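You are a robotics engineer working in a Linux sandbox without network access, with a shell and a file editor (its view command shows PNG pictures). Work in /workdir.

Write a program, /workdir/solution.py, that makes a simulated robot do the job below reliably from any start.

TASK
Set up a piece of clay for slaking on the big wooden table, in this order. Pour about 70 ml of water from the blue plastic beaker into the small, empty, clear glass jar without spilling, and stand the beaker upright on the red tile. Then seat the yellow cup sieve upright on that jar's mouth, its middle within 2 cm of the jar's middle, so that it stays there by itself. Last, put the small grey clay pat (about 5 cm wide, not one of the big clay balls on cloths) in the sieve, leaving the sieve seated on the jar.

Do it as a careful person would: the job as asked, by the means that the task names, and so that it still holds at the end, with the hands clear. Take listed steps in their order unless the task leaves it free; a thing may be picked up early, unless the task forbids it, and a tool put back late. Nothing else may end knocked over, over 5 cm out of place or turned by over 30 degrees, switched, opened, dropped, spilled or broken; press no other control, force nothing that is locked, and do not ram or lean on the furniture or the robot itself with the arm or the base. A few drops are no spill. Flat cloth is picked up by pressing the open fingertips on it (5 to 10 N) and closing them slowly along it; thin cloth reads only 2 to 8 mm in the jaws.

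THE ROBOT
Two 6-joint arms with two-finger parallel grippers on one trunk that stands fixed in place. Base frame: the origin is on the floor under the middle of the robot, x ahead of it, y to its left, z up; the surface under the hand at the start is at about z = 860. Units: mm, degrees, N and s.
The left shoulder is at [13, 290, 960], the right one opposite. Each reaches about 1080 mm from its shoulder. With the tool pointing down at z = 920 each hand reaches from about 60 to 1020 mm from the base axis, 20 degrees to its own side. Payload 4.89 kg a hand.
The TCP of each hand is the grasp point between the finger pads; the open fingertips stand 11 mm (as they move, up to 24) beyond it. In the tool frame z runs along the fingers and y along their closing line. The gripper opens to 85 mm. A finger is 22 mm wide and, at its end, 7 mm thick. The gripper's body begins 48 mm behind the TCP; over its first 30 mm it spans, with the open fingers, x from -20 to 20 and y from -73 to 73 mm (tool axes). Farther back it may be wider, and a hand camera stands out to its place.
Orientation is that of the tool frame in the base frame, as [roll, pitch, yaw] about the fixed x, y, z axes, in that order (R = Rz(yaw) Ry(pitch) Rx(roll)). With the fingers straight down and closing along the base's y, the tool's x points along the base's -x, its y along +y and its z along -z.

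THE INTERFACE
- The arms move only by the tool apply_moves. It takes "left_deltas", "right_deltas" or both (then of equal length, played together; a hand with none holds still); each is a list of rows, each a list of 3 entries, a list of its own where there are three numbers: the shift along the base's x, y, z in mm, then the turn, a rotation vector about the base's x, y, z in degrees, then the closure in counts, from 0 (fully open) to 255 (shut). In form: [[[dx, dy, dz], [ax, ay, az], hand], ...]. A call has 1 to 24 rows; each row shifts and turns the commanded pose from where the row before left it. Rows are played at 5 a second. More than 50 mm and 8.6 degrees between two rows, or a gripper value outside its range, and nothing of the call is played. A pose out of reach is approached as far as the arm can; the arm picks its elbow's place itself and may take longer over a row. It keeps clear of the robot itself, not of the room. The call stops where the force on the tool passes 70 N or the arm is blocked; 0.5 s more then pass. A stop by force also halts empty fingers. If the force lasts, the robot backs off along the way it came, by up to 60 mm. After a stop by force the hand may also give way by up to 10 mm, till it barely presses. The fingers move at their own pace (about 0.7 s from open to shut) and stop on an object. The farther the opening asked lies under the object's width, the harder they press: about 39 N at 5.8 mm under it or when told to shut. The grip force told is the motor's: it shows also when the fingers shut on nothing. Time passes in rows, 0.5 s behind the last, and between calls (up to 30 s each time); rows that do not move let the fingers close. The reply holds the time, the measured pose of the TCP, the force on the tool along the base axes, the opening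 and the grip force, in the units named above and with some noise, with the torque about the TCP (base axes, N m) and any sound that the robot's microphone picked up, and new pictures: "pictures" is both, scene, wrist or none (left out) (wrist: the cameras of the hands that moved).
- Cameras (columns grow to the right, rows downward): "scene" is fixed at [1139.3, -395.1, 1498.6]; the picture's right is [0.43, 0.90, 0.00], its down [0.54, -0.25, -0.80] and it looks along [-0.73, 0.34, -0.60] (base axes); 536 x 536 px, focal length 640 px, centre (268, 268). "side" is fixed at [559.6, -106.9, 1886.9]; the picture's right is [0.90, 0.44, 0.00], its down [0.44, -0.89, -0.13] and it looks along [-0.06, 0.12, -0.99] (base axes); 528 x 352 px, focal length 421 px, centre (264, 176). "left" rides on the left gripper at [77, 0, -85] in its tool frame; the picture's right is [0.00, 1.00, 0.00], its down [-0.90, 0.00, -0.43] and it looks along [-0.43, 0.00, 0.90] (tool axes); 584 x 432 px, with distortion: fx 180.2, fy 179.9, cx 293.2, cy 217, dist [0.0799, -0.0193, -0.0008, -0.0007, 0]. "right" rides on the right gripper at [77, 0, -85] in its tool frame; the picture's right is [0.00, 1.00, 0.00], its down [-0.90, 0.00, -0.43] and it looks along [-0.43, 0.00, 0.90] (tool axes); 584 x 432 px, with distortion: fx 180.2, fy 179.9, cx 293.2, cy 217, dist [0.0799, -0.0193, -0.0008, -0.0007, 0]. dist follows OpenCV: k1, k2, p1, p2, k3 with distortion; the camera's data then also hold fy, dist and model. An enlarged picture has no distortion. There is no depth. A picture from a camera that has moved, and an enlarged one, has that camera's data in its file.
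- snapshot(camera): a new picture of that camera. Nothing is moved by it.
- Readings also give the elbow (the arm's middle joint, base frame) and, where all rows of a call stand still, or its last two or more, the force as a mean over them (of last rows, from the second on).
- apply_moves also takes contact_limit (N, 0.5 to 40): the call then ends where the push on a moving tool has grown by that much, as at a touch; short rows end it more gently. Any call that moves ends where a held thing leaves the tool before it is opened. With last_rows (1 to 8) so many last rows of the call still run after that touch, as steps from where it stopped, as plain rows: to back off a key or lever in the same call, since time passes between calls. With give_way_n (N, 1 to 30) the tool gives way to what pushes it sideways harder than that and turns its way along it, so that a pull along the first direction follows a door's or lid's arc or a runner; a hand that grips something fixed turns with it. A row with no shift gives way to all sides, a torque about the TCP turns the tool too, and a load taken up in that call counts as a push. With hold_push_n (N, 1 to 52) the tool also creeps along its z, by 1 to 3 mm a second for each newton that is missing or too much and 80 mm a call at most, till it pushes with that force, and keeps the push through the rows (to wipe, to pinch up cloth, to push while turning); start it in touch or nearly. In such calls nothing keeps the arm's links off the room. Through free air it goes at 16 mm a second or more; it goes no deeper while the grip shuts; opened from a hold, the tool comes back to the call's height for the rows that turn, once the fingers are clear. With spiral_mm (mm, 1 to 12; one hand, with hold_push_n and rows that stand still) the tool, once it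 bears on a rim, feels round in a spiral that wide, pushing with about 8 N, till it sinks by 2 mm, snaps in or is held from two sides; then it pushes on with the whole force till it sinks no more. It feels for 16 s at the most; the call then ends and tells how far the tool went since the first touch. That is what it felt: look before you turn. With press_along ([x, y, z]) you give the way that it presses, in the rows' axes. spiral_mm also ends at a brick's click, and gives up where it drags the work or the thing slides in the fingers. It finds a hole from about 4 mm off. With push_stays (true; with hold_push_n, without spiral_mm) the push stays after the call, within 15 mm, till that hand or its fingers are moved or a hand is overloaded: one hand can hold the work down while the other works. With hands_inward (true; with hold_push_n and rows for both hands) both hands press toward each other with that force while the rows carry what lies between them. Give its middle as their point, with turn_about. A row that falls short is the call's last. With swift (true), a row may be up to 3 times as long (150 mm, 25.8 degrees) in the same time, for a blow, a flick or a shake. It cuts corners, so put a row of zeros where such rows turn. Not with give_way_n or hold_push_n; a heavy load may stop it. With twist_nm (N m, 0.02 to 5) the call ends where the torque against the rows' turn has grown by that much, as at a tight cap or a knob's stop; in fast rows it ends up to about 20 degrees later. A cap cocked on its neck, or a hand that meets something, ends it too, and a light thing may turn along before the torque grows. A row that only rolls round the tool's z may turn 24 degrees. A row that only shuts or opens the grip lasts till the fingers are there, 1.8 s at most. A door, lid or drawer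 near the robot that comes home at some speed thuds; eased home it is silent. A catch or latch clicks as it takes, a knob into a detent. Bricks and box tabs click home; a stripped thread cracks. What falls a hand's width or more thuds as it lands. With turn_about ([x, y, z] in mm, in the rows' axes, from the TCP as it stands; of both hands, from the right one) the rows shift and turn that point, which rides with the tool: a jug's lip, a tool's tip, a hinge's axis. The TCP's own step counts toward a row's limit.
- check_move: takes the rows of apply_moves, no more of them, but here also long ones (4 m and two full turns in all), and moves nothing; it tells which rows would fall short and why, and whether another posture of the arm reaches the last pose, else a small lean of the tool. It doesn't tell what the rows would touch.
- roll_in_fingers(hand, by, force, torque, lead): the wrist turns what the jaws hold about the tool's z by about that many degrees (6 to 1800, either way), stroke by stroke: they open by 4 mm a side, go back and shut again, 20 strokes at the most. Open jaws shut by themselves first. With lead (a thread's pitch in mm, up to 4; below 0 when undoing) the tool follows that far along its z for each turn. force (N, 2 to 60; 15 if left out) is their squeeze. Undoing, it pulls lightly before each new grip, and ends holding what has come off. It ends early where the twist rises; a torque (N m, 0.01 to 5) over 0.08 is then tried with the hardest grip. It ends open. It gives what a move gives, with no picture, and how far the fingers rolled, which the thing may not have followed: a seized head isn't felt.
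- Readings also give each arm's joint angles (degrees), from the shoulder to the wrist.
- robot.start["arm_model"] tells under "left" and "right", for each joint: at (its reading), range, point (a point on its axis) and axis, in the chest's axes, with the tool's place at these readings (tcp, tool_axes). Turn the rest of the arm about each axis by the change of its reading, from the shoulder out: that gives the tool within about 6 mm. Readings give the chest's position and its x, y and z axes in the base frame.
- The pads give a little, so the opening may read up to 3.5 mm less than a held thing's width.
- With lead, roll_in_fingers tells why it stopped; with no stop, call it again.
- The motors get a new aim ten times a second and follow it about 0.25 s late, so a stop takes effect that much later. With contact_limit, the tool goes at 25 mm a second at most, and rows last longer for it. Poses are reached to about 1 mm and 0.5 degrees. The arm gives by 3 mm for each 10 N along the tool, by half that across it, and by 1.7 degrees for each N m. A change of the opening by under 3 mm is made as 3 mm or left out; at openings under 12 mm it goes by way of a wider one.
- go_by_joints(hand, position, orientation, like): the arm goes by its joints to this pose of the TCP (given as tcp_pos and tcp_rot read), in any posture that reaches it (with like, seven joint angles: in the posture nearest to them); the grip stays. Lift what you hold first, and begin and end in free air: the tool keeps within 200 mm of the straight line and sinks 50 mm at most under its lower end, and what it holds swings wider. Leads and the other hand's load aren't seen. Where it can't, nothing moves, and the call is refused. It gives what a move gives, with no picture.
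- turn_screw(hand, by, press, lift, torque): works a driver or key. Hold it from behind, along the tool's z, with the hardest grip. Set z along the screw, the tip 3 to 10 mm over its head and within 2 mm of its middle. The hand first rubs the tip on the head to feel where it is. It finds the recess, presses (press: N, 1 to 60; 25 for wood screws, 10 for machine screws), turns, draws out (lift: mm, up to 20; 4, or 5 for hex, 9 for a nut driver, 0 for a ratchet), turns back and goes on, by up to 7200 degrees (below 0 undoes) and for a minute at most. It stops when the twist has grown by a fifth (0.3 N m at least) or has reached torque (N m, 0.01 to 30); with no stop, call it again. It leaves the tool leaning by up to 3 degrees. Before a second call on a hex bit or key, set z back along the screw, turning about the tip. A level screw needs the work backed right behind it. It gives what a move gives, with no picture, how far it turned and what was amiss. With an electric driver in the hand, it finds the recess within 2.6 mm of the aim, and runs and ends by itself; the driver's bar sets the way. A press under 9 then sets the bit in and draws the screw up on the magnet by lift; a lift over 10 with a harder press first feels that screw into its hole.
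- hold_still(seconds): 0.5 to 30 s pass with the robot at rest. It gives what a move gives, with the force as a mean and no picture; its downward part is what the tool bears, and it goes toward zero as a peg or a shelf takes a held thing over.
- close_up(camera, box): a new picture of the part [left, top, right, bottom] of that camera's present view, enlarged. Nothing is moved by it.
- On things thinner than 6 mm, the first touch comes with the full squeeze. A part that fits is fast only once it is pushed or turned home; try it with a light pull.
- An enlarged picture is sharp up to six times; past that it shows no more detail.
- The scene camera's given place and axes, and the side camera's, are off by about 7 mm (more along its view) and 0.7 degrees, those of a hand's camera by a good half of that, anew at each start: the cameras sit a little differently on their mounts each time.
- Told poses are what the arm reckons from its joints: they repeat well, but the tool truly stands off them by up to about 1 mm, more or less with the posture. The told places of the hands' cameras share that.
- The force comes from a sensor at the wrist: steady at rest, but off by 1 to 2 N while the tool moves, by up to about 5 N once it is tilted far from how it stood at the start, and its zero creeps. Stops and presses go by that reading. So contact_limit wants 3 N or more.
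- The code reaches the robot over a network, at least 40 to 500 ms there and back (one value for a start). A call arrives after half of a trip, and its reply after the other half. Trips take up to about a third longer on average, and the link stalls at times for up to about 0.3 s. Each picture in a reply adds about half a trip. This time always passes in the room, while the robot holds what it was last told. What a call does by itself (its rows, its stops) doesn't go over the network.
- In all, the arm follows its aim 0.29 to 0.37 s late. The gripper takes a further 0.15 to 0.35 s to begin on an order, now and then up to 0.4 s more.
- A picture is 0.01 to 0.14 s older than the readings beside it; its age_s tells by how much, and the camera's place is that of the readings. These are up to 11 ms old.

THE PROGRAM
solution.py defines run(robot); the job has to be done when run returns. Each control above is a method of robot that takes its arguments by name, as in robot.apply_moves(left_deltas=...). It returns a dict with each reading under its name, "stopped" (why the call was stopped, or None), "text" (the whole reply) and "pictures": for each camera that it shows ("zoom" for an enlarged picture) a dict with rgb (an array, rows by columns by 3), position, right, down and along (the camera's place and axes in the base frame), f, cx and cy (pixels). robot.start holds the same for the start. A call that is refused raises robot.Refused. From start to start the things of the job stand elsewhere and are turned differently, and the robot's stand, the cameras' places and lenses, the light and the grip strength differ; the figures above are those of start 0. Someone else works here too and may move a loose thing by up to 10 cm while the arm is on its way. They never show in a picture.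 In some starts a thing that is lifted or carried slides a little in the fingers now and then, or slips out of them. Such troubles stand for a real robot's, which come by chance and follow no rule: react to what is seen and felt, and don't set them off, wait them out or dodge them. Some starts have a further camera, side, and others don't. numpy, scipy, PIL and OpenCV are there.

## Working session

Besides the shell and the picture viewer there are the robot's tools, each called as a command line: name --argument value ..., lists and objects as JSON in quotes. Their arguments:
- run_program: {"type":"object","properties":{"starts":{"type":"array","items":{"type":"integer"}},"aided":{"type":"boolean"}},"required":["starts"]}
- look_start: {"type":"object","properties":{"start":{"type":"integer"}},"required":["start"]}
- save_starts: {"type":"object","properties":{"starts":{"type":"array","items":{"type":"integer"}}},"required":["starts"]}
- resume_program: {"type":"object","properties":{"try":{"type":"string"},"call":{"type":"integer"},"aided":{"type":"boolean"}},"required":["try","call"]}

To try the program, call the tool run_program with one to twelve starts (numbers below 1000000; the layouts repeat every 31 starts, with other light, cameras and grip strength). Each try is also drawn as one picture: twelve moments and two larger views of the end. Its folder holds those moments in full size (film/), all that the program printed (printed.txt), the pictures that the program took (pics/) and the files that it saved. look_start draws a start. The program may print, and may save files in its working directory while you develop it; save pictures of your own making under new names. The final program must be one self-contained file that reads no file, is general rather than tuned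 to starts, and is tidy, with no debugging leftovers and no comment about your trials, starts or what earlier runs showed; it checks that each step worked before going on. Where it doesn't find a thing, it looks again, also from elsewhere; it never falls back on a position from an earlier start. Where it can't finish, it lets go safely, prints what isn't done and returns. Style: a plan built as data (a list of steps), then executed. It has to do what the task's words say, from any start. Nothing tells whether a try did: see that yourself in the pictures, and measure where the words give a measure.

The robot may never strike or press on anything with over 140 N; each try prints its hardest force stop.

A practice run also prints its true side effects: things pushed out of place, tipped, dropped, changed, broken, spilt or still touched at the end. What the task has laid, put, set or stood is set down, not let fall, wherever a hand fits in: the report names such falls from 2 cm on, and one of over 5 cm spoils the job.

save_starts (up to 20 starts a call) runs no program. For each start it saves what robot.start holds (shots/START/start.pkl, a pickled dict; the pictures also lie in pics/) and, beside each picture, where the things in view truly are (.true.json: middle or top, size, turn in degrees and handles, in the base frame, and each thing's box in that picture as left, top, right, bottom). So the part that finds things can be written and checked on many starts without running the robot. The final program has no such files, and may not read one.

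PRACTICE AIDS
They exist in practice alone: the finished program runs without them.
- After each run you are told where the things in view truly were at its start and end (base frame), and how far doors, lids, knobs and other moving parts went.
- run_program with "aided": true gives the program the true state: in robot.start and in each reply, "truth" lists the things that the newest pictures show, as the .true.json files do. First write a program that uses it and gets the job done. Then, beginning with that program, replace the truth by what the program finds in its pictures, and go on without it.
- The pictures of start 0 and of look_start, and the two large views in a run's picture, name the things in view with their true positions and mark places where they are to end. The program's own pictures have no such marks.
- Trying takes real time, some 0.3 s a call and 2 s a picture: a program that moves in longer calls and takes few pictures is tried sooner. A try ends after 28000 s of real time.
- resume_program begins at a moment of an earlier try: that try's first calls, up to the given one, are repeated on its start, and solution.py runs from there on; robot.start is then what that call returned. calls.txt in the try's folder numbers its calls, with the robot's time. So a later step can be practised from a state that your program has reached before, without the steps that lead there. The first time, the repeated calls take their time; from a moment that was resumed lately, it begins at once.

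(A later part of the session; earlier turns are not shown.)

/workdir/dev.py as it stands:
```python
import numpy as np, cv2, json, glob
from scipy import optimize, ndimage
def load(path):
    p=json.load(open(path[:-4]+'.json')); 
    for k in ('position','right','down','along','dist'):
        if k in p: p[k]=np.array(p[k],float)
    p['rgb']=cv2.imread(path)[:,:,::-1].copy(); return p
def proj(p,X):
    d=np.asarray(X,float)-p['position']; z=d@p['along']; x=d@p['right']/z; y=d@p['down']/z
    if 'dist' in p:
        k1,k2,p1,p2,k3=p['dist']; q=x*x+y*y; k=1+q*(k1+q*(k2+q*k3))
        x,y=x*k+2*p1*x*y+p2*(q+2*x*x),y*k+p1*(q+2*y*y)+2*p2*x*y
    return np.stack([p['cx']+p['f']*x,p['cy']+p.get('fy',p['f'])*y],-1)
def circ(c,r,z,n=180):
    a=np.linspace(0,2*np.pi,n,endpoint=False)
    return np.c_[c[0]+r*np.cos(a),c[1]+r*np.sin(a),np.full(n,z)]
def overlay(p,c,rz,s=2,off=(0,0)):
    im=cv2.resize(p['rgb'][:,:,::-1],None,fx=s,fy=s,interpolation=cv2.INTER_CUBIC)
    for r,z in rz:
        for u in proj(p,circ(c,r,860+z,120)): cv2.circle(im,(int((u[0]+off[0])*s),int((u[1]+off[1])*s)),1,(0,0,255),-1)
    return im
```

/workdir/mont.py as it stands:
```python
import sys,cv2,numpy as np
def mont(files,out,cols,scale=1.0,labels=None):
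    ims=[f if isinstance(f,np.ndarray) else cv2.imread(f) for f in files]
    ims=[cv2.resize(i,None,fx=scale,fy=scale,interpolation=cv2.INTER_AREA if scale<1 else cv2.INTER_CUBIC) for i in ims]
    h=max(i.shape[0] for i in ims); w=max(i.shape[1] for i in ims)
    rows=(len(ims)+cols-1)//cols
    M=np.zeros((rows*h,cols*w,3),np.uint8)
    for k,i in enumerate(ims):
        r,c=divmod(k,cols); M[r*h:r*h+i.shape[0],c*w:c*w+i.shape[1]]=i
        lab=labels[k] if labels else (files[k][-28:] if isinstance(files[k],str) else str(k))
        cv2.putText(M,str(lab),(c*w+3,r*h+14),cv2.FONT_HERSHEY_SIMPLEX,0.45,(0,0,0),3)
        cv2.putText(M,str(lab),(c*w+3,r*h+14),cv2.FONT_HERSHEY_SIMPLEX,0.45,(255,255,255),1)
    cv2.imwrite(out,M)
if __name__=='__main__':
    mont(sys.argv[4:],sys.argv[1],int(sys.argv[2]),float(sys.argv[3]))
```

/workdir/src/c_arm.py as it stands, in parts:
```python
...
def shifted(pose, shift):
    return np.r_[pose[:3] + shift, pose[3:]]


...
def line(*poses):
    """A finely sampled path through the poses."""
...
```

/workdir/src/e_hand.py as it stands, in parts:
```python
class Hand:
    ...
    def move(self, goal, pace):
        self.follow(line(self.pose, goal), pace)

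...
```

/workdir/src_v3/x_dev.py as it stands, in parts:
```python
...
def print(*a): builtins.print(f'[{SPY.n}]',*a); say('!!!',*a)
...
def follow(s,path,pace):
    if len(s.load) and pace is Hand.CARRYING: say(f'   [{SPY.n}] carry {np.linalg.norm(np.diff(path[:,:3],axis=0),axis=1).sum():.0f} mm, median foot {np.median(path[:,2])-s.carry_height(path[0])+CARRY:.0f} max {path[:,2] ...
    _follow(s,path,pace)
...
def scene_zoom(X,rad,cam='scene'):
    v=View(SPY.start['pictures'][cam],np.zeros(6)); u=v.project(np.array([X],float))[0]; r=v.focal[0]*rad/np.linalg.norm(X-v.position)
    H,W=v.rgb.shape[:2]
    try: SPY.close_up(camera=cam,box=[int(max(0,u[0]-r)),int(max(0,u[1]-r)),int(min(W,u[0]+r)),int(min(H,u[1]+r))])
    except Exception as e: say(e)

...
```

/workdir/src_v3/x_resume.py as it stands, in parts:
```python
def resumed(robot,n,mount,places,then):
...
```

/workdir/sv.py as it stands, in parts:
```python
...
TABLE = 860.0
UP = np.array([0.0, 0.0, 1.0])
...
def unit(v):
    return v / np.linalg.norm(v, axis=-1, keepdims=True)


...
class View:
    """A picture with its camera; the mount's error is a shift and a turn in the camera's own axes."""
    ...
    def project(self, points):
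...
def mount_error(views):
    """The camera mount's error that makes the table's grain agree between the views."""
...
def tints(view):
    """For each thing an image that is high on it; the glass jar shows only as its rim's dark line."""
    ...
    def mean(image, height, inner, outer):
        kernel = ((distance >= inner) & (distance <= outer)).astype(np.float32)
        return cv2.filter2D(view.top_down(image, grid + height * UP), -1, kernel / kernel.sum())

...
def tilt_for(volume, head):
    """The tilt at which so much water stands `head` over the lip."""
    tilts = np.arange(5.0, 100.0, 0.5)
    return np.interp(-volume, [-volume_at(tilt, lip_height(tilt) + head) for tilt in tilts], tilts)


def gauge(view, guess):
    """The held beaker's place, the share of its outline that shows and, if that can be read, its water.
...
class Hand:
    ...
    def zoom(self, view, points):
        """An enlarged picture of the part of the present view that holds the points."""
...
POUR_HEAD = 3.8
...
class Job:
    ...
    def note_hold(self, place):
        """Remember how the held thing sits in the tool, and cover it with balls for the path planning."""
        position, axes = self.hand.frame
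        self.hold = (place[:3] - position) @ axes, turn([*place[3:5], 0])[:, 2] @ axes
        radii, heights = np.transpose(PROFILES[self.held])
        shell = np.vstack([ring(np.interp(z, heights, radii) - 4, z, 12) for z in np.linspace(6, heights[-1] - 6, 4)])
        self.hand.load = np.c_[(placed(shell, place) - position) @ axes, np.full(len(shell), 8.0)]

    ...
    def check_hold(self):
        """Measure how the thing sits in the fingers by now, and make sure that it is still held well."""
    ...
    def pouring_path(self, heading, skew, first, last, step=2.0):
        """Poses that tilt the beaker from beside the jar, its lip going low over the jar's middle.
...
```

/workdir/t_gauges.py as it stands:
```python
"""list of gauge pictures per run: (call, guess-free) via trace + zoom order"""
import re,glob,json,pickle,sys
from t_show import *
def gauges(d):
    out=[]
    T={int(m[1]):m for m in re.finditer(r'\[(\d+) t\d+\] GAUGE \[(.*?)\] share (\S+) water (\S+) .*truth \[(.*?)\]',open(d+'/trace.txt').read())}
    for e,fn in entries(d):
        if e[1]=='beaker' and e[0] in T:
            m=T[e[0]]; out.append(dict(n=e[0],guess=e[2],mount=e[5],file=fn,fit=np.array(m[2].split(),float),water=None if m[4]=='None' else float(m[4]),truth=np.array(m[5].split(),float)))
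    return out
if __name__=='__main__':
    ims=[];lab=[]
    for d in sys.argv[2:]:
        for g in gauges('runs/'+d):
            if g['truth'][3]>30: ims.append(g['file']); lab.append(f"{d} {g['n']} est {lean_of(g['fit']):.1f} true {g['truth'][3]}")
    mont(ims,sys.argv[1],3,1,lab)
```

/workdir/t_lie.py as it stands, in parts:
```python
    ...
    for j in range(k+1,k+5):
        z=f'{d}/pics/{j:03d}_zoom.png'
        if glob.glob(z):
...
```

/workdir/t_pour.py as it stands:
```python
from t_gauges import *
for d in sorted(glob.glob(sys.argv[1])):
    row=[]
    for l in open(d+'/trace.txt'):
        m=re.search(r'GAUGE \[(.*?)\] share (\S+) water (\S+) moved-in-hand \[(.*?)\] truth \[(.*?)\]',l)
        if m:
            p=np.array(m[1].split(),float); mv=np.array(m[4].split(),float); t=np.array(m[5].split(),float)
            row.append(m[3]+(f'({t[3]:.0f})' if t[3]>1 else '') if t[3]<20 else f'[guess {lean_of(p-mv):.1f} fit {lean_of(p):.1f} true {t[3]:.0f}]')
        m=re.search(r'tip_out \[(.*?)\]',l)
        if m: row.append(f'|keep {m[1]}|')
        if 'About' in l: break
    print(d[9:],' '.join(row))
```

View /tmp/wet.png

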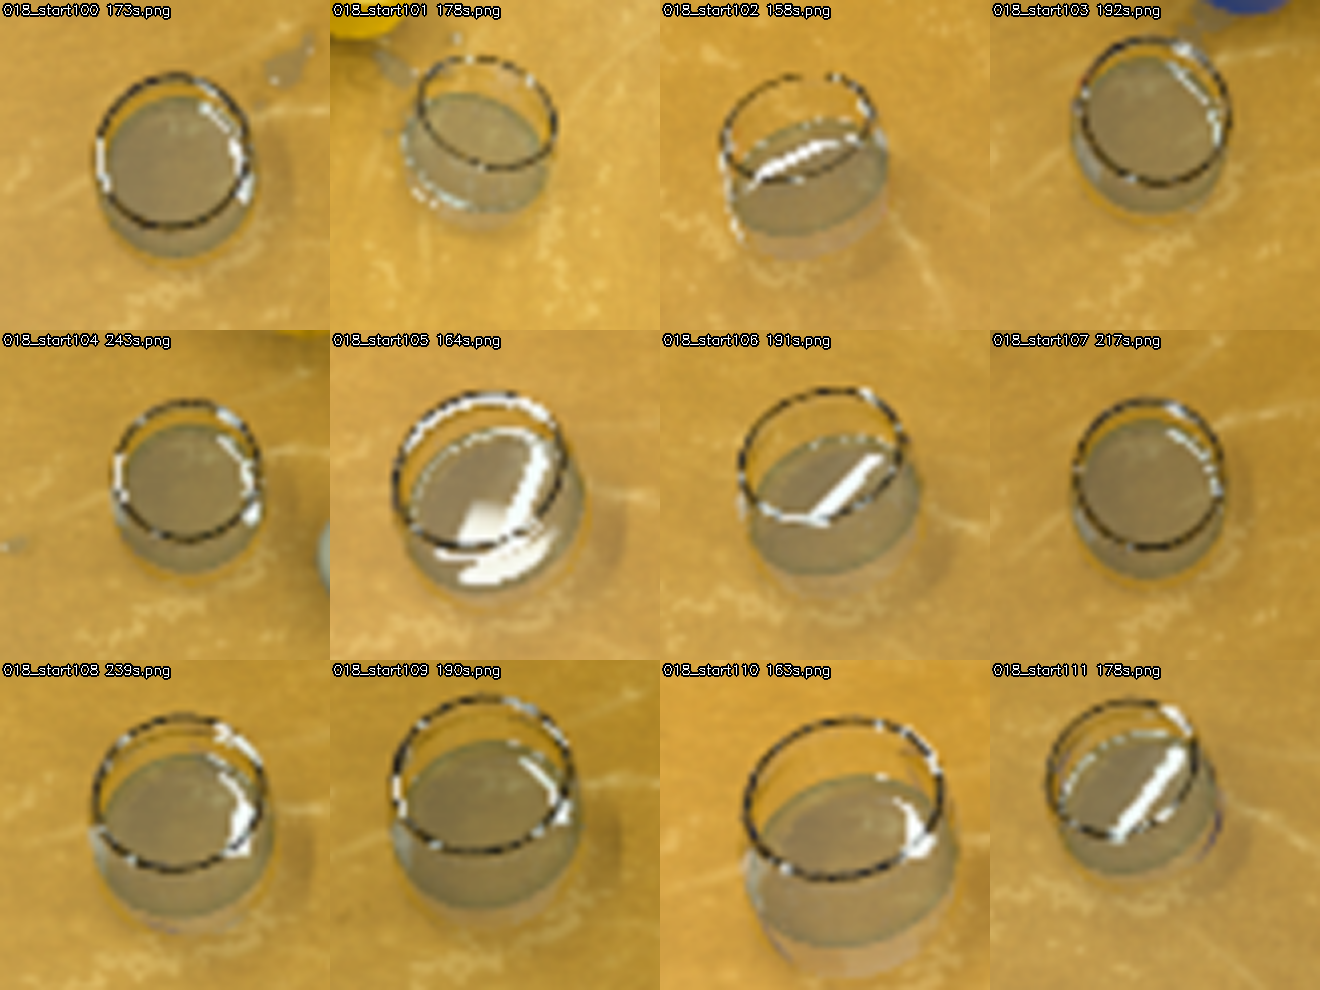

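```bash
cd /workdir && cat > t_fill.py <<'EOF'
"""fill levels of a clean-build try, re-gauged from its pictures"""
import sv,sys,glob,json,re; from sv import *
from dev import load
from multiprocessing import Pool
def one(d):
    ws=sorted(glob.glob(d+'/pics/*_right.png'))[1:6]
    mount,n=mount_error([View(load(f),np.zeros(6)) for f in ws])
    out=[]
    for f in sorted(glob.glob(d+'/pics/*zoom.png')):
        v=View(load(f),mount); t=tints(v)
        if (t['beaker']>.2).mean()<.35: continue
        x=v.axes; tz=x@np.array([0,.43,.9]); tx=x@np.array([0,-.9,-.43])
        tcp=v.position+85*tz-77*tx
        tilt=math.degrees(math.acos(-tz[2]))
        if abs(tilt-50)>8 or tcp[2]>1000: continue
        h=unit(tx*[1,1,0])
        g=np.r_[tcp+8*h-64*UP,0,0]
        try: p,sh,w=gauge(v,g)
        except Exception as e: continue
        if w and sh>.5: out.append((f[-12:-9],round(float(w))))
    return d,out
if __name__=='__main__':
    for d,o in Pool(4).map(one,sorted(glob.glob(sys.argv[1]))):
        w=o[0][1] if o else 0
        print(d[5:],o,'onset',round(float(tilt_for(w,0)),1),'last',round(float(tilt_for(w-70,POUR_HEAD)),1))
EOF
nproc; time python3 t_fill.py 'runs/018_start1*'; python3 t_pour.py 'runs/017*'; python3 t_pour.py 'runs/016*'
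```

```text
2
018_start100 [] onset 99.5 last 99.5
018_start101 [] onset 99.5 last 99.5
018_start102 [] onset 99.5 last 99.5
018_start103 [] onset 99.5 last 99.5
018_start104 [] onset 99.5 last 99.5
018_start105 [] onset 99.5 last 99.5
018_start106 [] onset 99.5 last 99.5
018_start107 [] onset 99.5 last 99.5
018_start108 [] onset 99.5 last 99.5
018_start109 [] onset 99.5 last 99.5
018_start110 [] onset 99.5 last 99.5
018_start111 [] onset 99.5 last 99.5
start0 109.8 |keep 39.8| 106.9 108.4 [guess 35.9 fit 36.0 true 36] 41.4
start26 117.0 |keep 47.0| 115.8 116.4 [guess 36.0 fit 36.1 true 36] 47.7
start41 115.4 |keep 45.4| 113.8 114.5 [guess 35.6 fit 35.6 true 36] 48.0
start42 103.2 |keep 33.2| 103.8 103.8 [guess 36.0 fit 35.8 true 36] 36.0
start43 103.5 |keep 33.5| 103.8 103.6 [guess 35.7 fit 35.6 true 35] 33.4
start44 121.7 |keep 51.7| 119.0 120.2 [guess 36.1 fit 36.1 true 36] 55.3
start45 119.8 |keep 49.8| 117.7 117.6 [guess 36.4 fit 36.5 true 36] 51.1(2)
start46 96.4 |keep 26.4| 96.7 97.5 [guess 35.9 fit 36.0 true 36] 47.8(5) |keep 26.4| 48.2(4) 44.3 [guess 36.0 fit 36.3 true 36] 31.4(4)
start47 109.0 |keep 39.0| 109.4 109.0 [guess 35.8 fit 35.7 true 36] 40.9
start48 121.0 |keep 51.0| 120.9 121.1 [guess 35.9 fit 35.7 true 36] 50.4
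start49 98.7 |keep 28.7| 99.6(7) 99.0(7) 96.2 |keep 28.7| 96.2 97.0 [guess 35.7 fit 35.6 true 36] 31.9(3)
start50 118.9 |keep 48.9| 118.7 118.7 [guess 35.6 fit 35.1 true 35] 45.9
start1 101.2 |keep 31.2| 100.9 101.0 [guess 51.8 fit 52.8 true 51] 43.2 |keep 29.2| 41.1 40.1 [guess 62.3 fit 59.6 true 62] 28.1(2)
start11 110.7 |keep 40.7| 111.4 111.2 [guess 49.8 fit 47.9 true 48] 42.8(2)
start2 119.5 |keep 49.5| 117.4 118.1 [guess 49.1 fit 50.1 true 49] 57.8 |keep 47.5| 55.7 54.5 [guess 59.2 fit 61.0 true 59] 55.8(3) |keep 44.5| 54.8 53.7 [guess 59.9 fit 61.9 true 60] 52.5(2)
start20 118.6 |keep 48.6| 117.7 117.2 [guess 49.1 fit 49.5 true 49] 54.3 |keep 46.6| 52.2 49.7 [guess 60.0 fit 60.0 true 60] 49.7
start24 110.7 |keep 40.7| 110.7 110.1(2) [guess 49.9 fit 50.7 true 50] 45.0
start25 123.7 |keep 53.7| 123.8 123.7 [guess 48.3 fit 48.6 true 48] 60.2 |keep 51.7| 58.4 57.4 [guess 58.6 fit 57.4 true 58] 47.8
start26 116.9 |keep 46.9| 115.5 116.2 [guess 49.3 fit 50.5 true 50] 55.8 |keep 44.9| 53.9 51.7 [guess 59.7 fit 59.7 true 60] 48.0
start27 117.5 |keep 47.5| 117.2 117.6 [guess 49.1 fit 49.6 true 49] 54.4 |keep 45.5| 53.0 52.0 [guess 59.8 fit 59.8 true 60] 44.2
start28 113.6 |keep 43.6| 111.6(3) 113.2(3) [guess 49.9 fit 50.7 true 50] 48.7(3) |keep 41.6| 46.8(2) 46.1 [guess 61.3 fit 61.3 true 62] 42.4 42.0 40.3
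start29 111.8 |keep 41.8| 112.3 112.2 [guess 49.9 fit 50.9 true 49] 54.1(2) |keep 39.8| 52.0 50.6 [guess 60.1 fit 60.1 true 60] 41.8
start30 107.8 |keep 37.8| 107.1 108.3 [guess 50.8 fit 50.8 true 51] 43.4 |keep 35.8| 41.7 39.2 [guess 62.0 fit 59.5 true 62] 29.9(2)
start7 100.8 |keep 30.8| 99.1 99.7 [guess 51.9 fit 52.1 true 52] 35.3
real	0m21.970s
user	0m36.781s
sys	0m4.462s
```

```bash
cd /workdir && ls runs/018_start101/pics/*zoom.png | sed 's/.*\///;s/_zoom.png//' | tr '\n' ' '; echo; sed -n 60,135p runs/018_start101/calls.txt | grep -E 'apply|hold' | tr '\n' ';'; echo; sed -n 60,100p runs/018_start100/calls.txt | grep -E 'apply|hold' | tr '\n' ';'; P=runs/018_start103/pics; ls $P | sed -n 100,175p | grep png | tr '\n' ' '; python3 mont.py /tmp/m.png 3 0.95 $P/110_zoom.png $P/141_right.png $P/142_zoom.png $P/149_zoom.png $P/216_right.png $P/217_zoom.png
```

```text
025 030 035 040 044 050 055 063 068 071 076 079 084 087 096 099 105 108 114 125 130 135 143 149 152 156 160 170 176 180 186 187 192 196 211 217 226 231 235 
60 90.8 s apply_moves;61 91.9 s hold_still;64 93.5 s hold_still;67 96.2 s apply_moves;68 97.4 s hold_still;71 98.8 s hold_still;74 103.2 s apply_moves;75 105.8 s hold_still;76 109.2 s apply_moves;77 110.8 s hold_still;78 111.9 s hold_still;81 113.5 s hold_still;84 119.5 s apply_moves;85 123.0 s apply_moves;86 124.1 s hold_still;89 125.6 s hold_still;92 131.5 s apply_moves;93 132.6 s hold_still;96 134.5 s apply_moves;97 137.0 s apply_moves;98 139.6 s apply_moves;99 141.3 s apply_moves;100 144.7 s apply_moves;101 147.8 s apply_moves;102 148.9 s hold_still;105 152.1 s apply_moves;106 154.2 s apply_moves;107 155.3 s hold_still;110 158.0 s apply_moves;111 159.1 s hold_still;114 161.0 s apply_moves;115 163.1 s apply_moves;116 165.1 s apply_moves;117 166.8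 s apply_moves;118 167.9 s hold_still;121 174.4 s apply_moves;122 177.9 s apply_moves;123 179.0 s hold_still;126 180.7 s hold_still;129 184.9 s apply_moves;130 186.0 s hold_still;133 187.7 s hold_still;
61 99.2 s apply_moves;62 100.3 s hold_still;65 102.2 s hold_still;68 105.2 s apply_moves;69 106.4 s hold_still;72 108.1 s hold_still;75 112.9 s apply_moves;76 115.5 s hold_still;77 119.0 s apply_moves;78 120.7 s hold_still;79 121.9 s hold_still;82 123.9 s hold_still;85 130.7 s apply_moves;86 131.9 s hold_still;89 133.8 s hold_still;92 138.9 s apply_moves;93 140.1 s hold_still;96 142.3 s apply_moves;97 144.9 s apply_moves;98 147.3 s apply_moves;99 149.2 s apply_moves;100 152.6 s apply_moves;138_right.png 139_zoom.png 141_right.png 142_zoom.png 145_right.png 146_zoom.png 148_right.png 149_zoom.png 153_right.png 154_zoom.png 156_right.png 157_zoom.png 164_right.png 165_zoom.png 168_right.png 169_zoom.png 172_right.png 173_zoom.png 175_right.png 176_zoom.png 180_right.png 181_zoom.png 190_right.png 191_zoom.png 195_right.png 196_zoom.png 200_right.png 201_zoom.png 207_right.png 208_zoom.png 213_right.png 214_zoom.png 216_right.png 217_zoom.png 220_right.png 221_zoom.png 224_right.png 225_zoom.png 
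```

View /tmp/m.png

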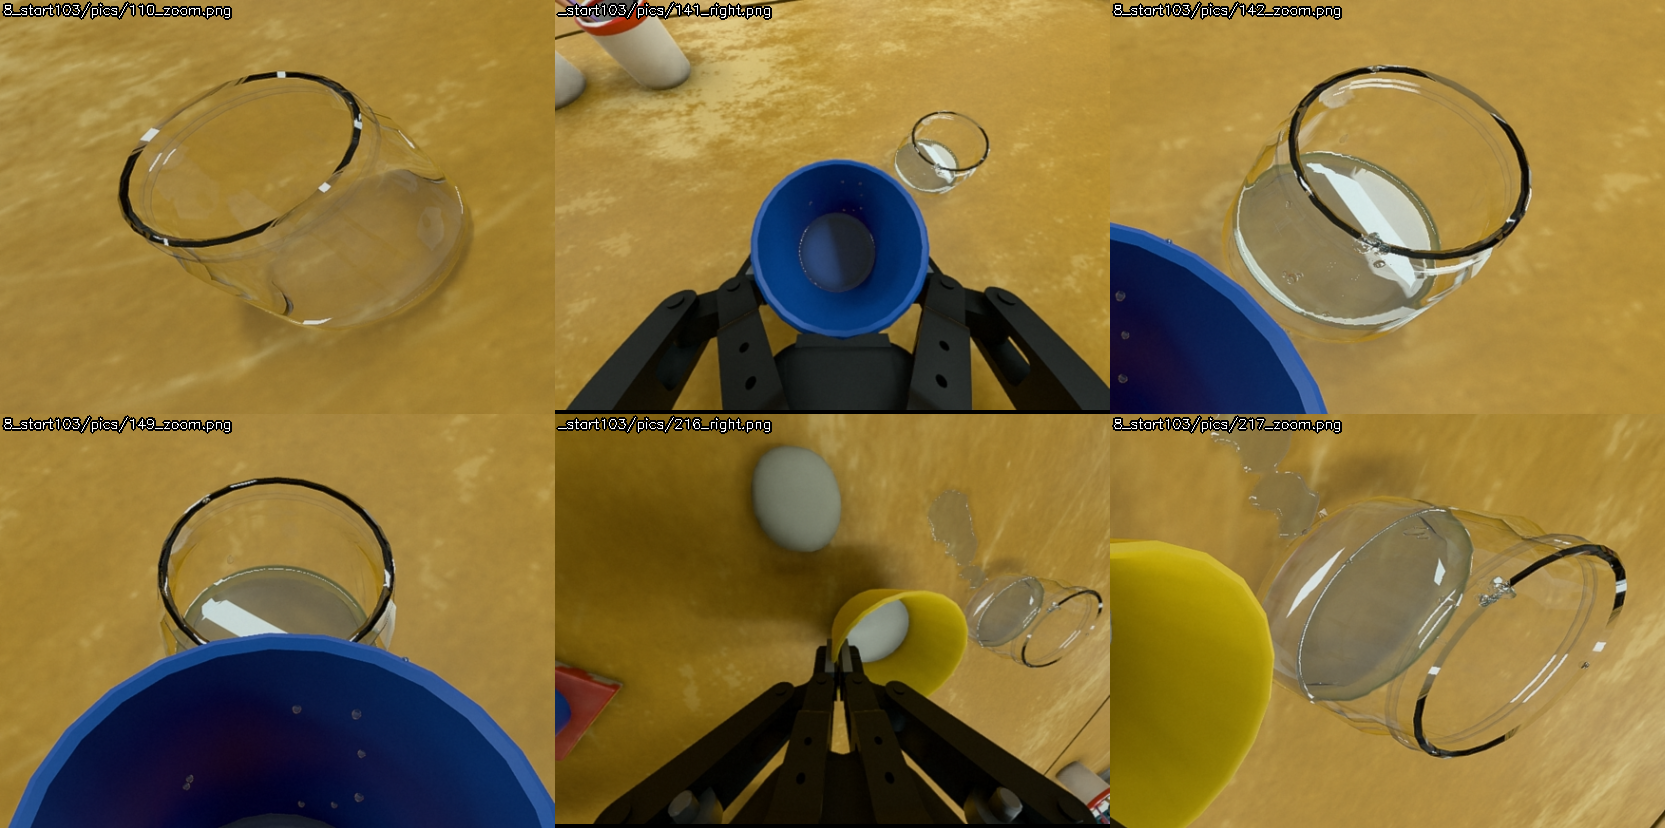

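```bash
cd /workdir && cp solution.py solution_018.py && cat src/x_resume.py; echo ------; cat src/x_exp3.py; echo ------; cat src/x_exp2.py | cut -c1-220; ls shots | tr '\n' ' '; ls runs | tr '\n' ' ' | cut -c1-1500
```

```text
def resumed(robot,n,mount,places,then):
    global SPY,T0
    np.set_printoptions(suppress=True,linewidth=200,legacy='1.25')
    SPY=Spy(robot); T0=time.time(); now=SPY.start
    SPY.start=pickle.load(open(f'/workdir/shots/{n}/start.pkl','rb'))
    job=Job(SPY); job.hand.reply=job.idle.reply=now; job.hand.mount=np.array(mount)
    job.hand.closure=255 if job.hand.gap<1 else int(255*(1-job.hand.gap/85))
    job.room.unseen[:]=False; job.room.unseen[:,:40,:12]=True; job.room.settle()
    for k,p in places.items(): job.places[k]=np.r_[p,0,0].astype(float)
    try: then(job)
    finally: pickle.dump(LOG,open('log.pkl','wb')); print('real',round(time.time()-T0))
------

def run(robot):
    import pickle
    class Fake: start=pickle.load(open('/workdir/shots/4/start.pkl','rb'))
    H=Hand(Fake,'right',Room()); H.robot=robot; H.reply=robot.start; H.closure=255
    def say(tag):
        r=H.reply; s=robot.snapshot(camera='right'); b=[t for t in s['truth'] if 'beaker' in t['name']][0]
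        print(tag,r['clock'],r['right_tcp_pos'],'gap',r['right_finger_gap'],'grip',r['right_grasp_force'],'F',r['right_ft_force'],'beaker',b['centre'][:2],b['foot_top_z'],b.get('tilt'),r['stopped'])
    say('start')
    for k in range(14):
        H.play([[[0,0,5],[0,0,0],255]]); say('up')
    for k in range(4):
        H.rest(1); say('rest')
------

import time,pickle
def scene_zoom(robot,X,rad,cam='scene'):
    v=View(START['pictures'][cam],np.zeros(6)); u=v.project(np.array([X],float))[0]; r=v.focal[0]*rad/np.linalg.norm(X-v.position)
    H,W=v.rgb.shape[:2]
    try: robot.close_up(camera=cam,box=[int(max(0,u[0]-r)),int(max(0,u[1]-r)),int(min(W,u[0]+r)),int(min(H,u[1]+r))])
    except Exception as e: print(e)
def pour_pose(arm,jar,az,th,foot_t,R0,past,clear):
    d=bearing(az)
    lip_t=foot_t+R0.T@(100*UP+38.5*d)
    t=math.radians(th)
    h=min(100*math.cos(t)+5*math.sin(t), (36.5+past)/math.tan(max(t-.05,.01)))+clear
    L=jar+(58+h)*UP+past*d
    R=turn(np.cross(UP,d)*th)@R0
    return arm.pose_of(L-R@lip_t,R)
def run(robot):
    global START
    START=pickle.load(open('/workdir/shots/1/start.pkl','rb'))
    class Fake: start=START
    room=Room(); H=Hand(Fake,'right',room); H.robot=robot; H.reply=robot.start; H.closure=255
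    H.mount=np.array([-4.17,-2.15,6.77,0.43,0.27,0.39])
    jar=np.array([806,-65,860.]); az=90
    def see(place):
        v=H.look(); z=H.zoom(v,placed(ring(52,100),place)); val,sh,_=gauge(z,place); print(val.round(2),np.round(sh,2),round(volume_at(val[5]),1)); return val
    val=see(np.array([805,-109,931,0,0.])); V0=volume_at(val[5])
    p,R=H.frame; R0=turn([-val[3],-val[4],0])@R; foot_t=R.T@(val[:3]-p)
    ths=np.arange(30,88,.1); kept=np.array([volume_kept(t) for t in ths])
    on=np.interp(-V0,-kept,ths); end=np.interp(-(V0-70-HOLD),-kept,ths); print('onset',on,'end',end)
    def pp(a,b): return np.array([pour_pose(H.arm,jar,az,t,foot_t,R0,PAST,CLEAR) for t in np.linspace(a,b,max(2,int(abs(a-b))))])
    H.move(pp(0,1)[0],H.CAREFUL)
    H.follow(pp(0,on-14),H.CAREFUL); t0=time.time()
    H.follow(pp(on-14,end),(20,RATE)); print(H.reply['clock'],time.time()-t0)
    for k in range(SHOTS): scene_zoom(robot,jar+60*UP,90)
    H.follow(pp(end,on-14),(30,7)); print(H.reply['clock'],time.time()-t0)
    H.follow(pp(on-14,0),H.CAREFUL); print(H.reply['clock'],time.time()-t0)
    p,R=H.frame; val=see(np.r_[p+R@foot_t,0,0]); print('poured',V0-volume_at(val[5]),'left - kept',volume_at(val[5])-volume_kept(end))
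    H.move(shifted(H.pose,[0,-130,40]),H.CAREFUL); scene_zoom(robot,jar+[0,-30,20],110); scene_zoom(robot,jar+[0,-30,20],110,'side');print(time.time()-t0)
PAST,CLEAR,RATE,HOLD,SHOTS=4,7,3,8,4
0 1 10 11 12 13 14 15 16 17 18 19 2 20 21 22 23 24 25 26 27 28 29 3 30 31 32 33 34 35 36 37 38 39 4 5 6 7 8 9 003_start1 004_start1 005_start1 006_start1 007_start0 008_start0 009_start0 010_start2 010_start3 010_start4 010_start5 010_start6 010_start7 011_start4 012_start3 012_start4 012_start5 012_start6 013_start6 014_start10 014_start11 014_start12 014_start13 014_start14 014_start22 014_start8 014_start9 015_start15 015_start16 015_start17 015_start18 015_start19 015_start20 015_start21 015_start23 016_start1 016_start11 016_start2 016_start20 016_start24 016_start25 016_start26 016_start27 016_start28 016_start29 016_start30 016_start7 017_start0 017_start26 017_start41 017_start42 017_start43 017_start44 017_start45 017_start46 017_start47 017_start48 017_start49 017_start50 018_start100 018_start101 018_start102 018_start103 018_start104 018_start105 018_start106 018_start107 018_start108 018_start109 018_start110 018_start111 
```

```bash
cd /workdir && cat > t_wet.py <<'EOF'
"""python3 t_wet.py out cols glob: the table round the jar, from the film's frame before the sieve is seated"""
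import sv,sys,glob,json,re; from sv import *
from dev import load
from mont import mont
ims=[];lab=[]
for g in sys.argv[3:]:
  for d in sorted(glob.glob(g)):
    n=int(d.split('start')[1])%31
    y=[t for f in glob.glob(f'shots/{n}/**/*.true.json',recursive=True) for t in json.load(open(f)) if 'slip jar' in t['name']][0]['centre'][1]
    jar=np.array([806.,float(y),TABLE,0,0])
    p=load(d+'/pics/000_scene.png')
    f=sorted(glob.glob(d+'/film/*.png'))[-1]
    im=cv2.imread(f); s=im.shape[0]/p['rgb'].shape[0]
    v=View(p,np.zeros(6)); u=v.project(jar[None,:3]+15*UP)[0]*s; u[0]+=(im.shape[1]-p['rgb'].shape[1]*s)/2
    r=int(85*s)
    im=cv2.copyMakeBorder(im,r,r,r,r,cv2.BORDER_CONSTANT)
    c=im[int(u[1]):int(u[1])+2*r,int(u[0]):int(u[0])+2*r]
    ims.append(cv2.resize(c,(260,260),interpolation=cv2.INTER_CUBIC)); lab.append(d[5:])
mont(ims,sys.argv[1],int(sys.argv[2]),1,lab)
EOF
find shots/1 -name '*.true.json' | head -2; python3 t_wet.py /tmp/wet.png 6 'runs/016*' 'runs/017*'
```

```text
shots/1/pics/000_side.true.json
shots/1/pics/000_scene.true.jsonTraceback (most recent call last):
  File "/workdir/t_wet.py", line 9, in <module>
    y=[t for f in glob.glob(f'shots/{n}/**/*.true.json',recursive=True) for t in json.load(open(f)) if 'slip jar' in t['name']][0]['centre'][1]
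                                                                                                                     ~^^^^^^^^
TypeError: string indices must be integers, not 'str'
```

View /tmp/wet.png

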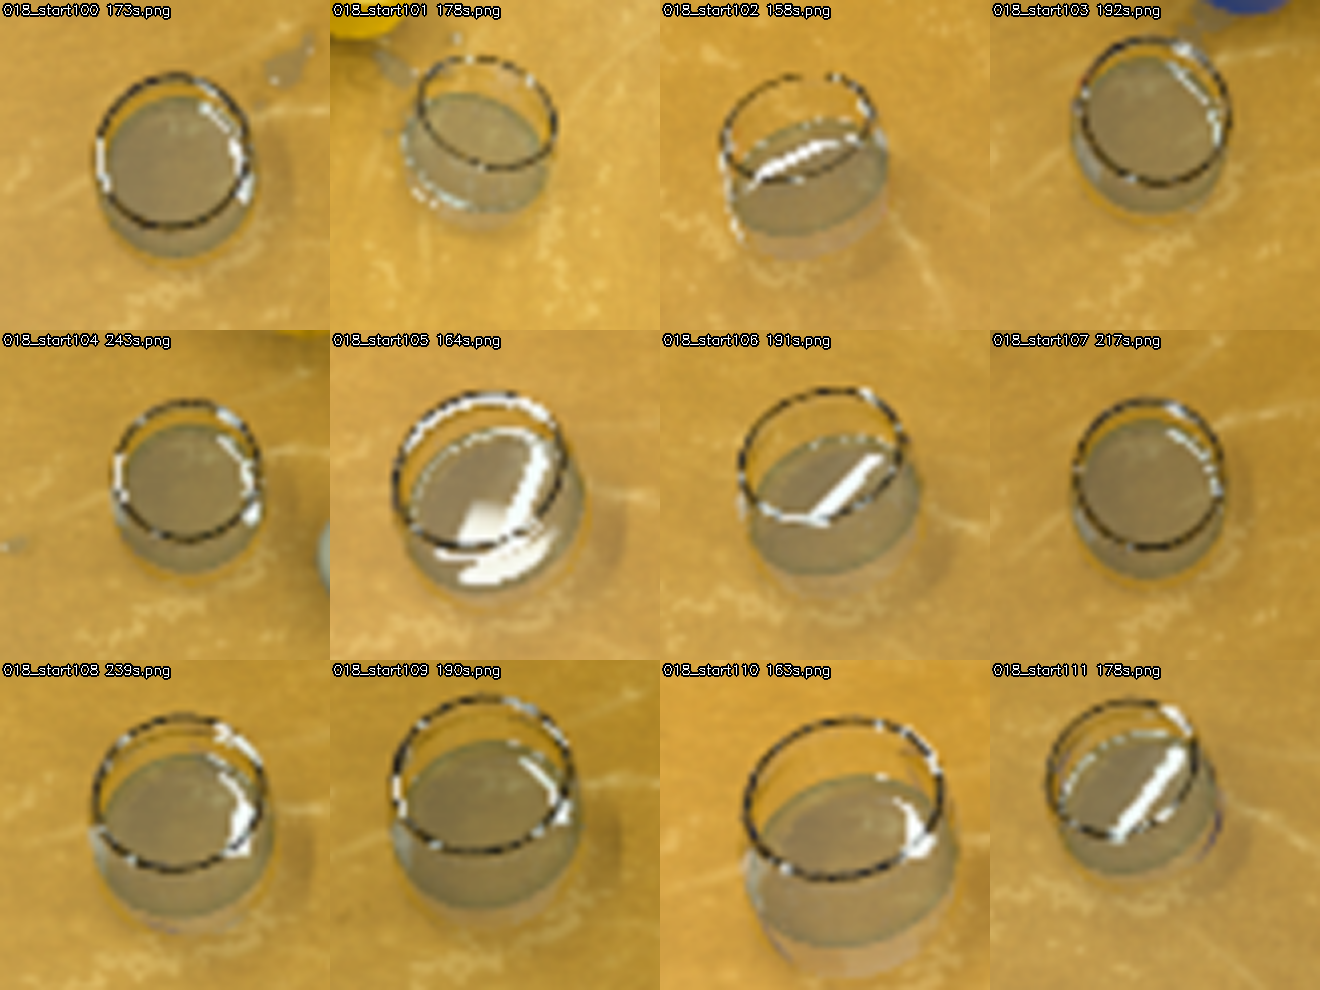

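```bash
cd /workdir && python3 -c "
import json;d=json.load(open('shots/1/pics/000_scene.true.json'));print(d.keys())" && sed -i "s/for t in json.load(open(f)) if/for t in [x for v in json.load(open(f)).values() if isinstance(v,list) for x in v if isinstance(x,dict)] if/" t_wet.py && python3 t_wet.py /tmp/wet2.png 6 'runs/016*' 'runs/017*'
```

```text
dict_keys(['time_s', 'things'])
```

View /tmp/wet2.png

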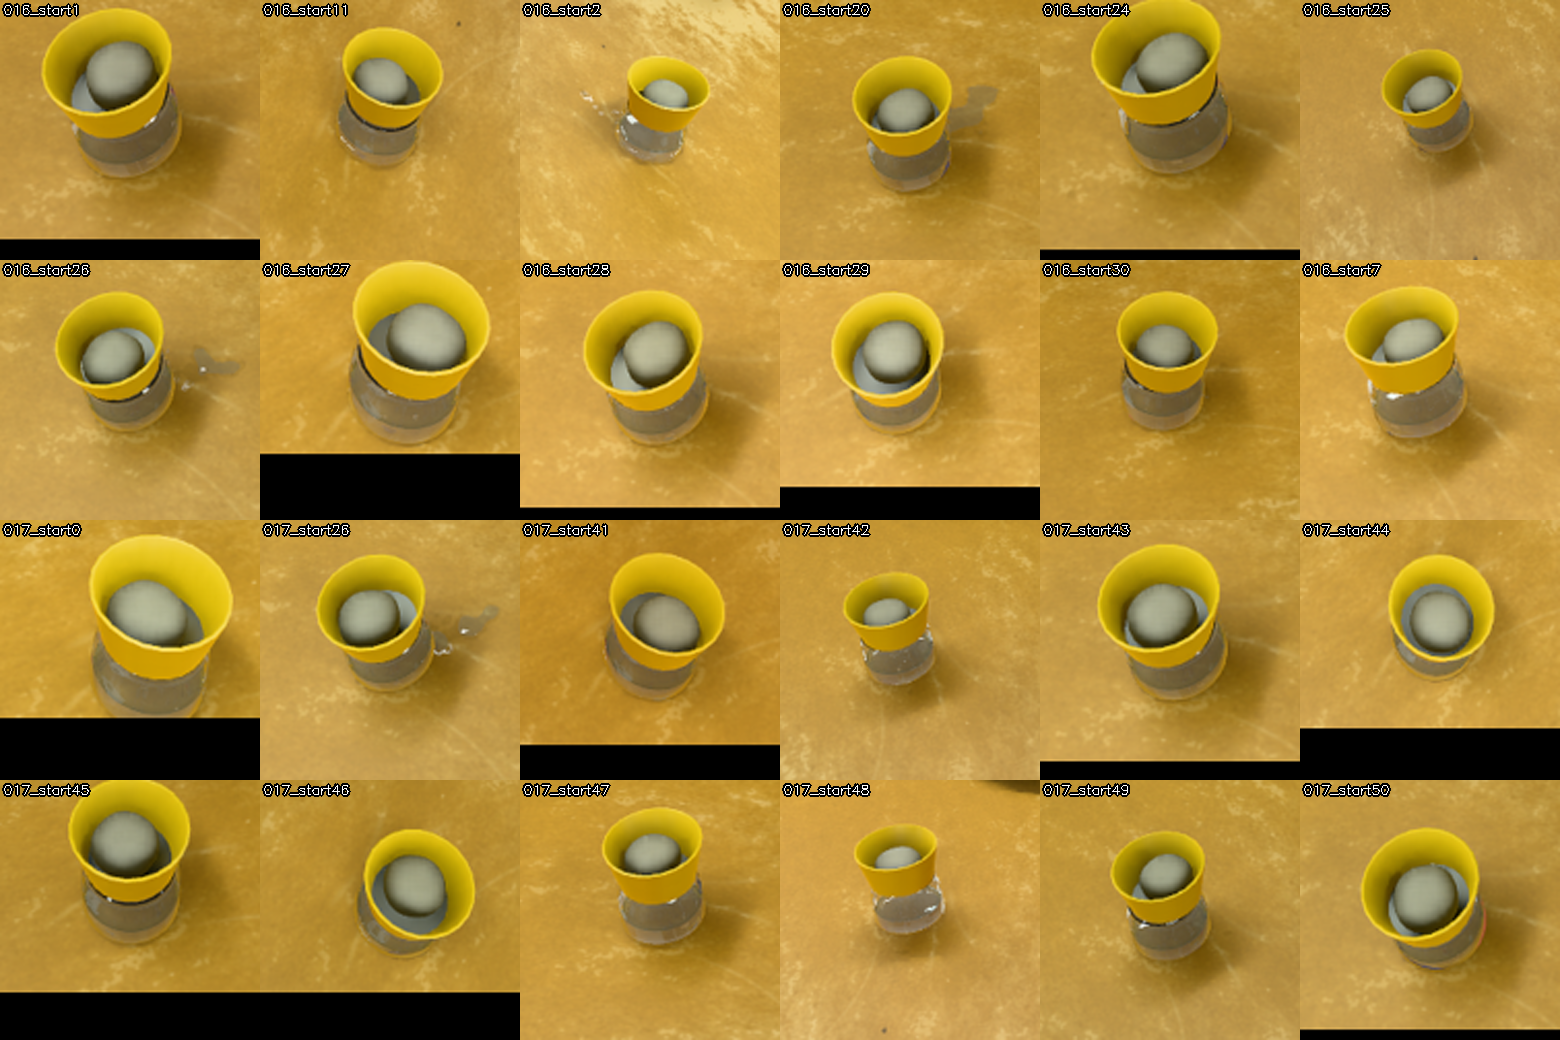

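```bash
cd /workdir && grep -n -E 'mount|GAUGE|tip_out|choose|jar stand|About' runs/017_start26/trace.txt | sed -n 1,32p | cut -c1-210; sed -n 58,84p runs/017_start26/calls.txt | tr '\n' ';'; python3 -c "
import json;print(json.load(open('runs/017_start26/pics/000_scene.json')))"; ls runs/017_start26/pics | head -8
```

```text
2:   mount [ 2.   -3.31 -3.01  0.49  0.47 -0.45] 661
4:   choose right 90 gap 172 [ 426. -249. 1180.   90.    0.    0.]
7:   choose right 90 gap 134 [ 806. -201. 1138.   90.    0.    0.]
8:   [24 t42] jar stand share 1.00 at [ 805.9 -164.9  860.    -0.    -0. ] guess-off [ 0. -1. -0.] ERR [0.9 0.1 0. ] tilt 0.0
10:   choose right 90 gap 154 [ 454.   15. 1126.   90.    0.    0.]
13:   choose right 90 gap 154 [ 780.  -31. 1108.   90.    0.    0.]
16:   choose right 180 gap 40 [ 295.   10. 1089.  180.    0.    0.]
19:   choose right (180, (0, (-8, 0, 64), 0, 0, -50)) gap 67 [ 510. -214.  988.  180.    0.  -50.]
25:   [52 t82] GAUGE [ 423.9 -215.1  880.9   -0.1    0. ] share 1.00 water 117.0 moved-in-hand [ 0.3  0.1  0.4  0.1 -0.4] truth [ 423. -215.  880.    0.]
26: > tip_out [47.0] [52 t82 real 228]
28:   choose right 300.0 gap 89 [ 586. -165.  946.  300.   -0.  -50.]
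30:   [56 t92] GAUGE [ 591.1 -172.1  881.9   -0.3   -0.6] share 1.00 water 115.8 moved-in-hand [ 0.8 -0.3 -0.6 -0.6 -0.4] truth [ 590. -172.  881.    0.]
31:   [59 t94] jar stand share 0.78 at [ 808.3 -165.1  860.     0.     0. ] guess-off [-2.  0.  0.] ERR [ 3.3 -0.1  0. ] tilt 0.0
32:   choose right (310, 0) gap 37 [730. -75. 947. 310.  -0. -49.]
34:   [63 t100] GAUGE [737.3 -82.4 882.   -0.1  -0. ] share 1.00 water 116.4 moved-in-hand [ 0.3 -0.   0.1  0.2  0.2] truth [736. -83. 882.   0.]
37:   [66 t102] jar stand share 0.78 at [ 806.7 -165.2  860.    -0.    -0. ] guess-off [-1.  0.  0.] ERR [ 1.7 -0.2  0. ] tilt 0.0
40:   [70 t106] jar stand share 0.59 at [ 806.4 -165.2  860.    -0.    -0. ] guess-off [ 0. -0. -0.] ERR [ 1.4 -0.2  0. ] tilt 0.0
41:   [73 t108] GAUGE [748.4 -95.8 923.6  27.6  23.2] share 1.00 water None moved-in-hand [-0.2  0.2 -0.1  0.1 -0.1] truth [ 767. -119.  891.   36.]
42:   [80 t122] GAUGE [736.4 -82.1 881.9  -0.1  -0. ] share 1.00 water 47.7 moved-in-hand [ 0.1 -0.1  0.2 -0.3  0.1] truth [736. -83. 881.   0.]
43:!!! About 69 ml have gone into the jar.
47:   [83 t123] GAUGE [736.5 -81.9 881.9   0.   -0.1] share 1.00 water 46.8 moved-in-hand [ 0.1  0.1  0.   0.1 -0. ] truth [736. -83. 881.   0.]
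49:   choose right 225.0 gap 66 [448. -99. 947. 225.  -0. -49.]
51:   [87 t132] GAUGE [ 443.5 -105.5  881.3    0.1   -0.6] share 1.00 water 47.0 moved-in-hand [ 0.2  0.6 -0.2  0.  -0.5] truth [ 442. -106.  881.    0.]
54:   choose right (225, 0) gap 43 [264.  18. 957. 225.  -0. -50.]
56:   [94 t140] GAUGE [257.4  11.5 892.9   0.2   0. ] share 0.99 water 43.0 moved-in-hand [ 0.   0.1  0.7 -0.1 -0.2] truth [257.  11. 892.   1.]
64:   choose right 225 gap 133 [ 283.   36. 1189.  225.    0.    0.]
70:   choose right (225, (0, (0, 43, 41), 0, -13.2, 0)) gap 36 [497.   4. 998. 225. -13.  -0.]
79:   choose right 225 gap 163 [ 418.   42. 1126.  225.    0.    0.]
81:   choose right (225, (0, (0, 43, 41), 0, -13.2, 0)) gap 36 [438. -27. 998. 225. -13.   0.]
90:   choose right 59.99999999999999 gap 58 [642. -70. 923.  60. -13.   0.]
94:   [144 t212] jar stand share 0.68 at [ 807.3 -167.1  860.     0.    -0. ] guess-off [-1.  2.  0.] ERR [ 2.3 -2.1  0. ] tilt 0.0
96:   choose right (60, 0) gap 95 [ 771. -146.  993.   60.  -12.    0.]
58 94.0 s snapshot;59 94.3 s close_up;60 99.1 s apply_moves;61 100.3 s hold_still;62 100.4 s snapshot;63 100.7 s close_up;64 102.1 s hold_still;65 102.2 s snapshot;66 102.5 s close_up;67 105.1 s apply_moves;68 106.2 s hold_still;69 106.4 s snapshot;70 106.6 s close_up;71 107.9 s hold_still;72 108.1 s snapshot;73 108.3 s close_up;74 112.5 s apply_moves;75 115.2 s hold_still;76 118.8 s apply_moves;77 120.4 s hold_still;78 121.6 s hold_still;79 121.7 s snapshot;80 122.0 s close_up;81 123.4 s hold_still;82 123.6 s snapshot;83 123.8 s close_up;84 130.6 s apply_moves;{'position': [1079.6, 139.9, 1646.4], 'right': [-0.3312, 0.9436, 0.0], 'down': [0.7075, 0.2483, -0.6617], 'along': [-0.6243, -0.2191, -0.7498], 'f': 574.0, 'cx': 268.0, 'cy': 268.0, 'age_s': 0.118}
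000_left.json
000_left.png
000_right.json
000_right.png
000_scene.json
000_scene.png
000_side.json
000_side.png
```

```bash
cd /workdir && cat > src/x_drip.py <<'EOF'

def drip(job, SHOTS=6):
    hand=job.hand; jar=job.places['jar'][:3]
    job.held='beaker'; job.note_hold(np.array([748.4,-95.8,923.6,27.6,23.2])); job.first_hold=job.hold; job.first_gap=hand.gap
    hand.closure=255; job.water=116.4
    last=tilt_for(47.0,POUR_HEAD); print('onset',tilt_for(job.water,0),'last',last)
    def tilt(a,b,pace): hand.follow(line(hand.pose,*job.pouring_path(310,0,a,b)),pace)
    def shot(): scene_zoom(jar+[-20,20,60],95); print('shot',CLOCK[0])
    tilt(36,last,hand.POURING)
    for k in range(SHOTS): shot()
    tilt(last,50,hand.TIPPING); shot()
    tilt(50,0,hand.TIPPING); shot()
    hand.move(shifted(hand.pose,[-110,-20,0]),hand.CARRYING); shot()
    job.check_hold(); print('water',job.water)
def run(robot):
    resumed(robot,26,[2.,-3.31,-3.01,0.49,0.47,-0.45],{'jar':[806.4,-165.2,860]},drip)
EOF
sh build.sh src/x_dev.py src/x_resume.py src/x_drip.py
```

```text
(no output)
```

resume_program --try "017_start26" --call 73 --aided true

```text
start 26: the program ran to its end; ended at 124 s after 16 calls; force stops 0; side effects: spare jug is still touched; picture: runs/019_start26/film.png
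truly, at the start (base frame, mm): empty casting beaker middle [425.0, -214.0, 910.0], turned 123.0 degrees; slip jar middle [805.0, -165.0, 889.0], turned 180.0 degrees; glazed tile middle [257.0, 11.0, 864.0], turned 39.0 degrees; cup sieve middle [450.0, 50.0, 883.0], turned 180.0 degrees; clay pat middle [774.0, 2.0, 874.0], turned 52.0 degrees; paint palette middle [370.0, 450.0, 867.0], turned -156.0 degrees
truly, at the end (base frame, mm): empty casting beaker middle [626.0, -103.0, 931.0], turned -107.0 degrees; slip jar middle [805.0, -165.0, 889.0], turned 180.0 degrees; glazed tile middle [257.0, 11.0, 864.0], turned 39.0 degrees; cup sieve middle [450.0, 50.0, 883.0], turned 180.0 degrees; clay pat middle [774.0, 2.0, 874.0], turned 52.0 degrees; bisque bowl middle [350.0, 600.0, 891.0], turned 160.0 degrees; paint brush middle [370.0, 710.0, 864.0], turned -171.0 degrees; underglaze pen middle [370.0, 735.0, 864.0], turned 179.0 degrees; paint palette middle [370.0, 450.0, 867.0], turned -156.0 degrees
truly, parts that move: window side turntable plate turns from 0 (shut) to 360 (open) degrees: 0 at the start, 0 to 0 on the way, 0 at the end
[0] onset 61.287714214112526 last 76.99853705029255
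[2] shot 112.7
[3] shot 112.7
[4] shot 112.7
[5] shot 112.7
[6] shot 112.7
[7] shot 112.7
[9] shot 116.1
[11] shot 119.1
[13] shot 121.9
[16] water 48.15452775922426
[16] real 187
```

```bash
cd /workdir && ls runs/019_start26/pics/*zoom.png | tail -11 | tr '\n' ' '; tail -17 runs/019_start26/calls.txt | tr '\n' ';'; python3 mont.py /tmp/m.png 3 0.9 $(ls runs/019_start26/pics/*zoom.png | tail -10 | head -9)
```

```text
runs/019_start26/pics/089_zoom.png runs/019_start26/pics/092_zoom.png runs/019_start26/pics/093_zoom.png runs/019_start26/pics/094_zoom.png runs/019_start26/pics/095_zoom.png runs/019_start26/pics/096_zoom.png runs/019_start26/pics/097_zoom.png runs/019_start26/pics/099_zoom.png runs/019_start26/pics/102_zoom.png runs/019_start26/pics/104_zoom.png runs/019_start26/pics/107_zoom.png 73 108.3 s close_up;74 112.7 s apply_moves;75 112.9 s close_up;76 113.1 s close_up;77 113.3 s close_up;78 113.6 s close_up;79 113.8 s close_up;80 114.0 s close_up;81 116.1 s apply_moves;82 116.3 s close_up;83 119.1 s apply_moves;84 119.3 s close_up;85 121.9 s apply_moves;86 122.1 s close_up;87 123.3 s hold_still;88 123.5 s snapshot;89 123.7 s close_up;
```

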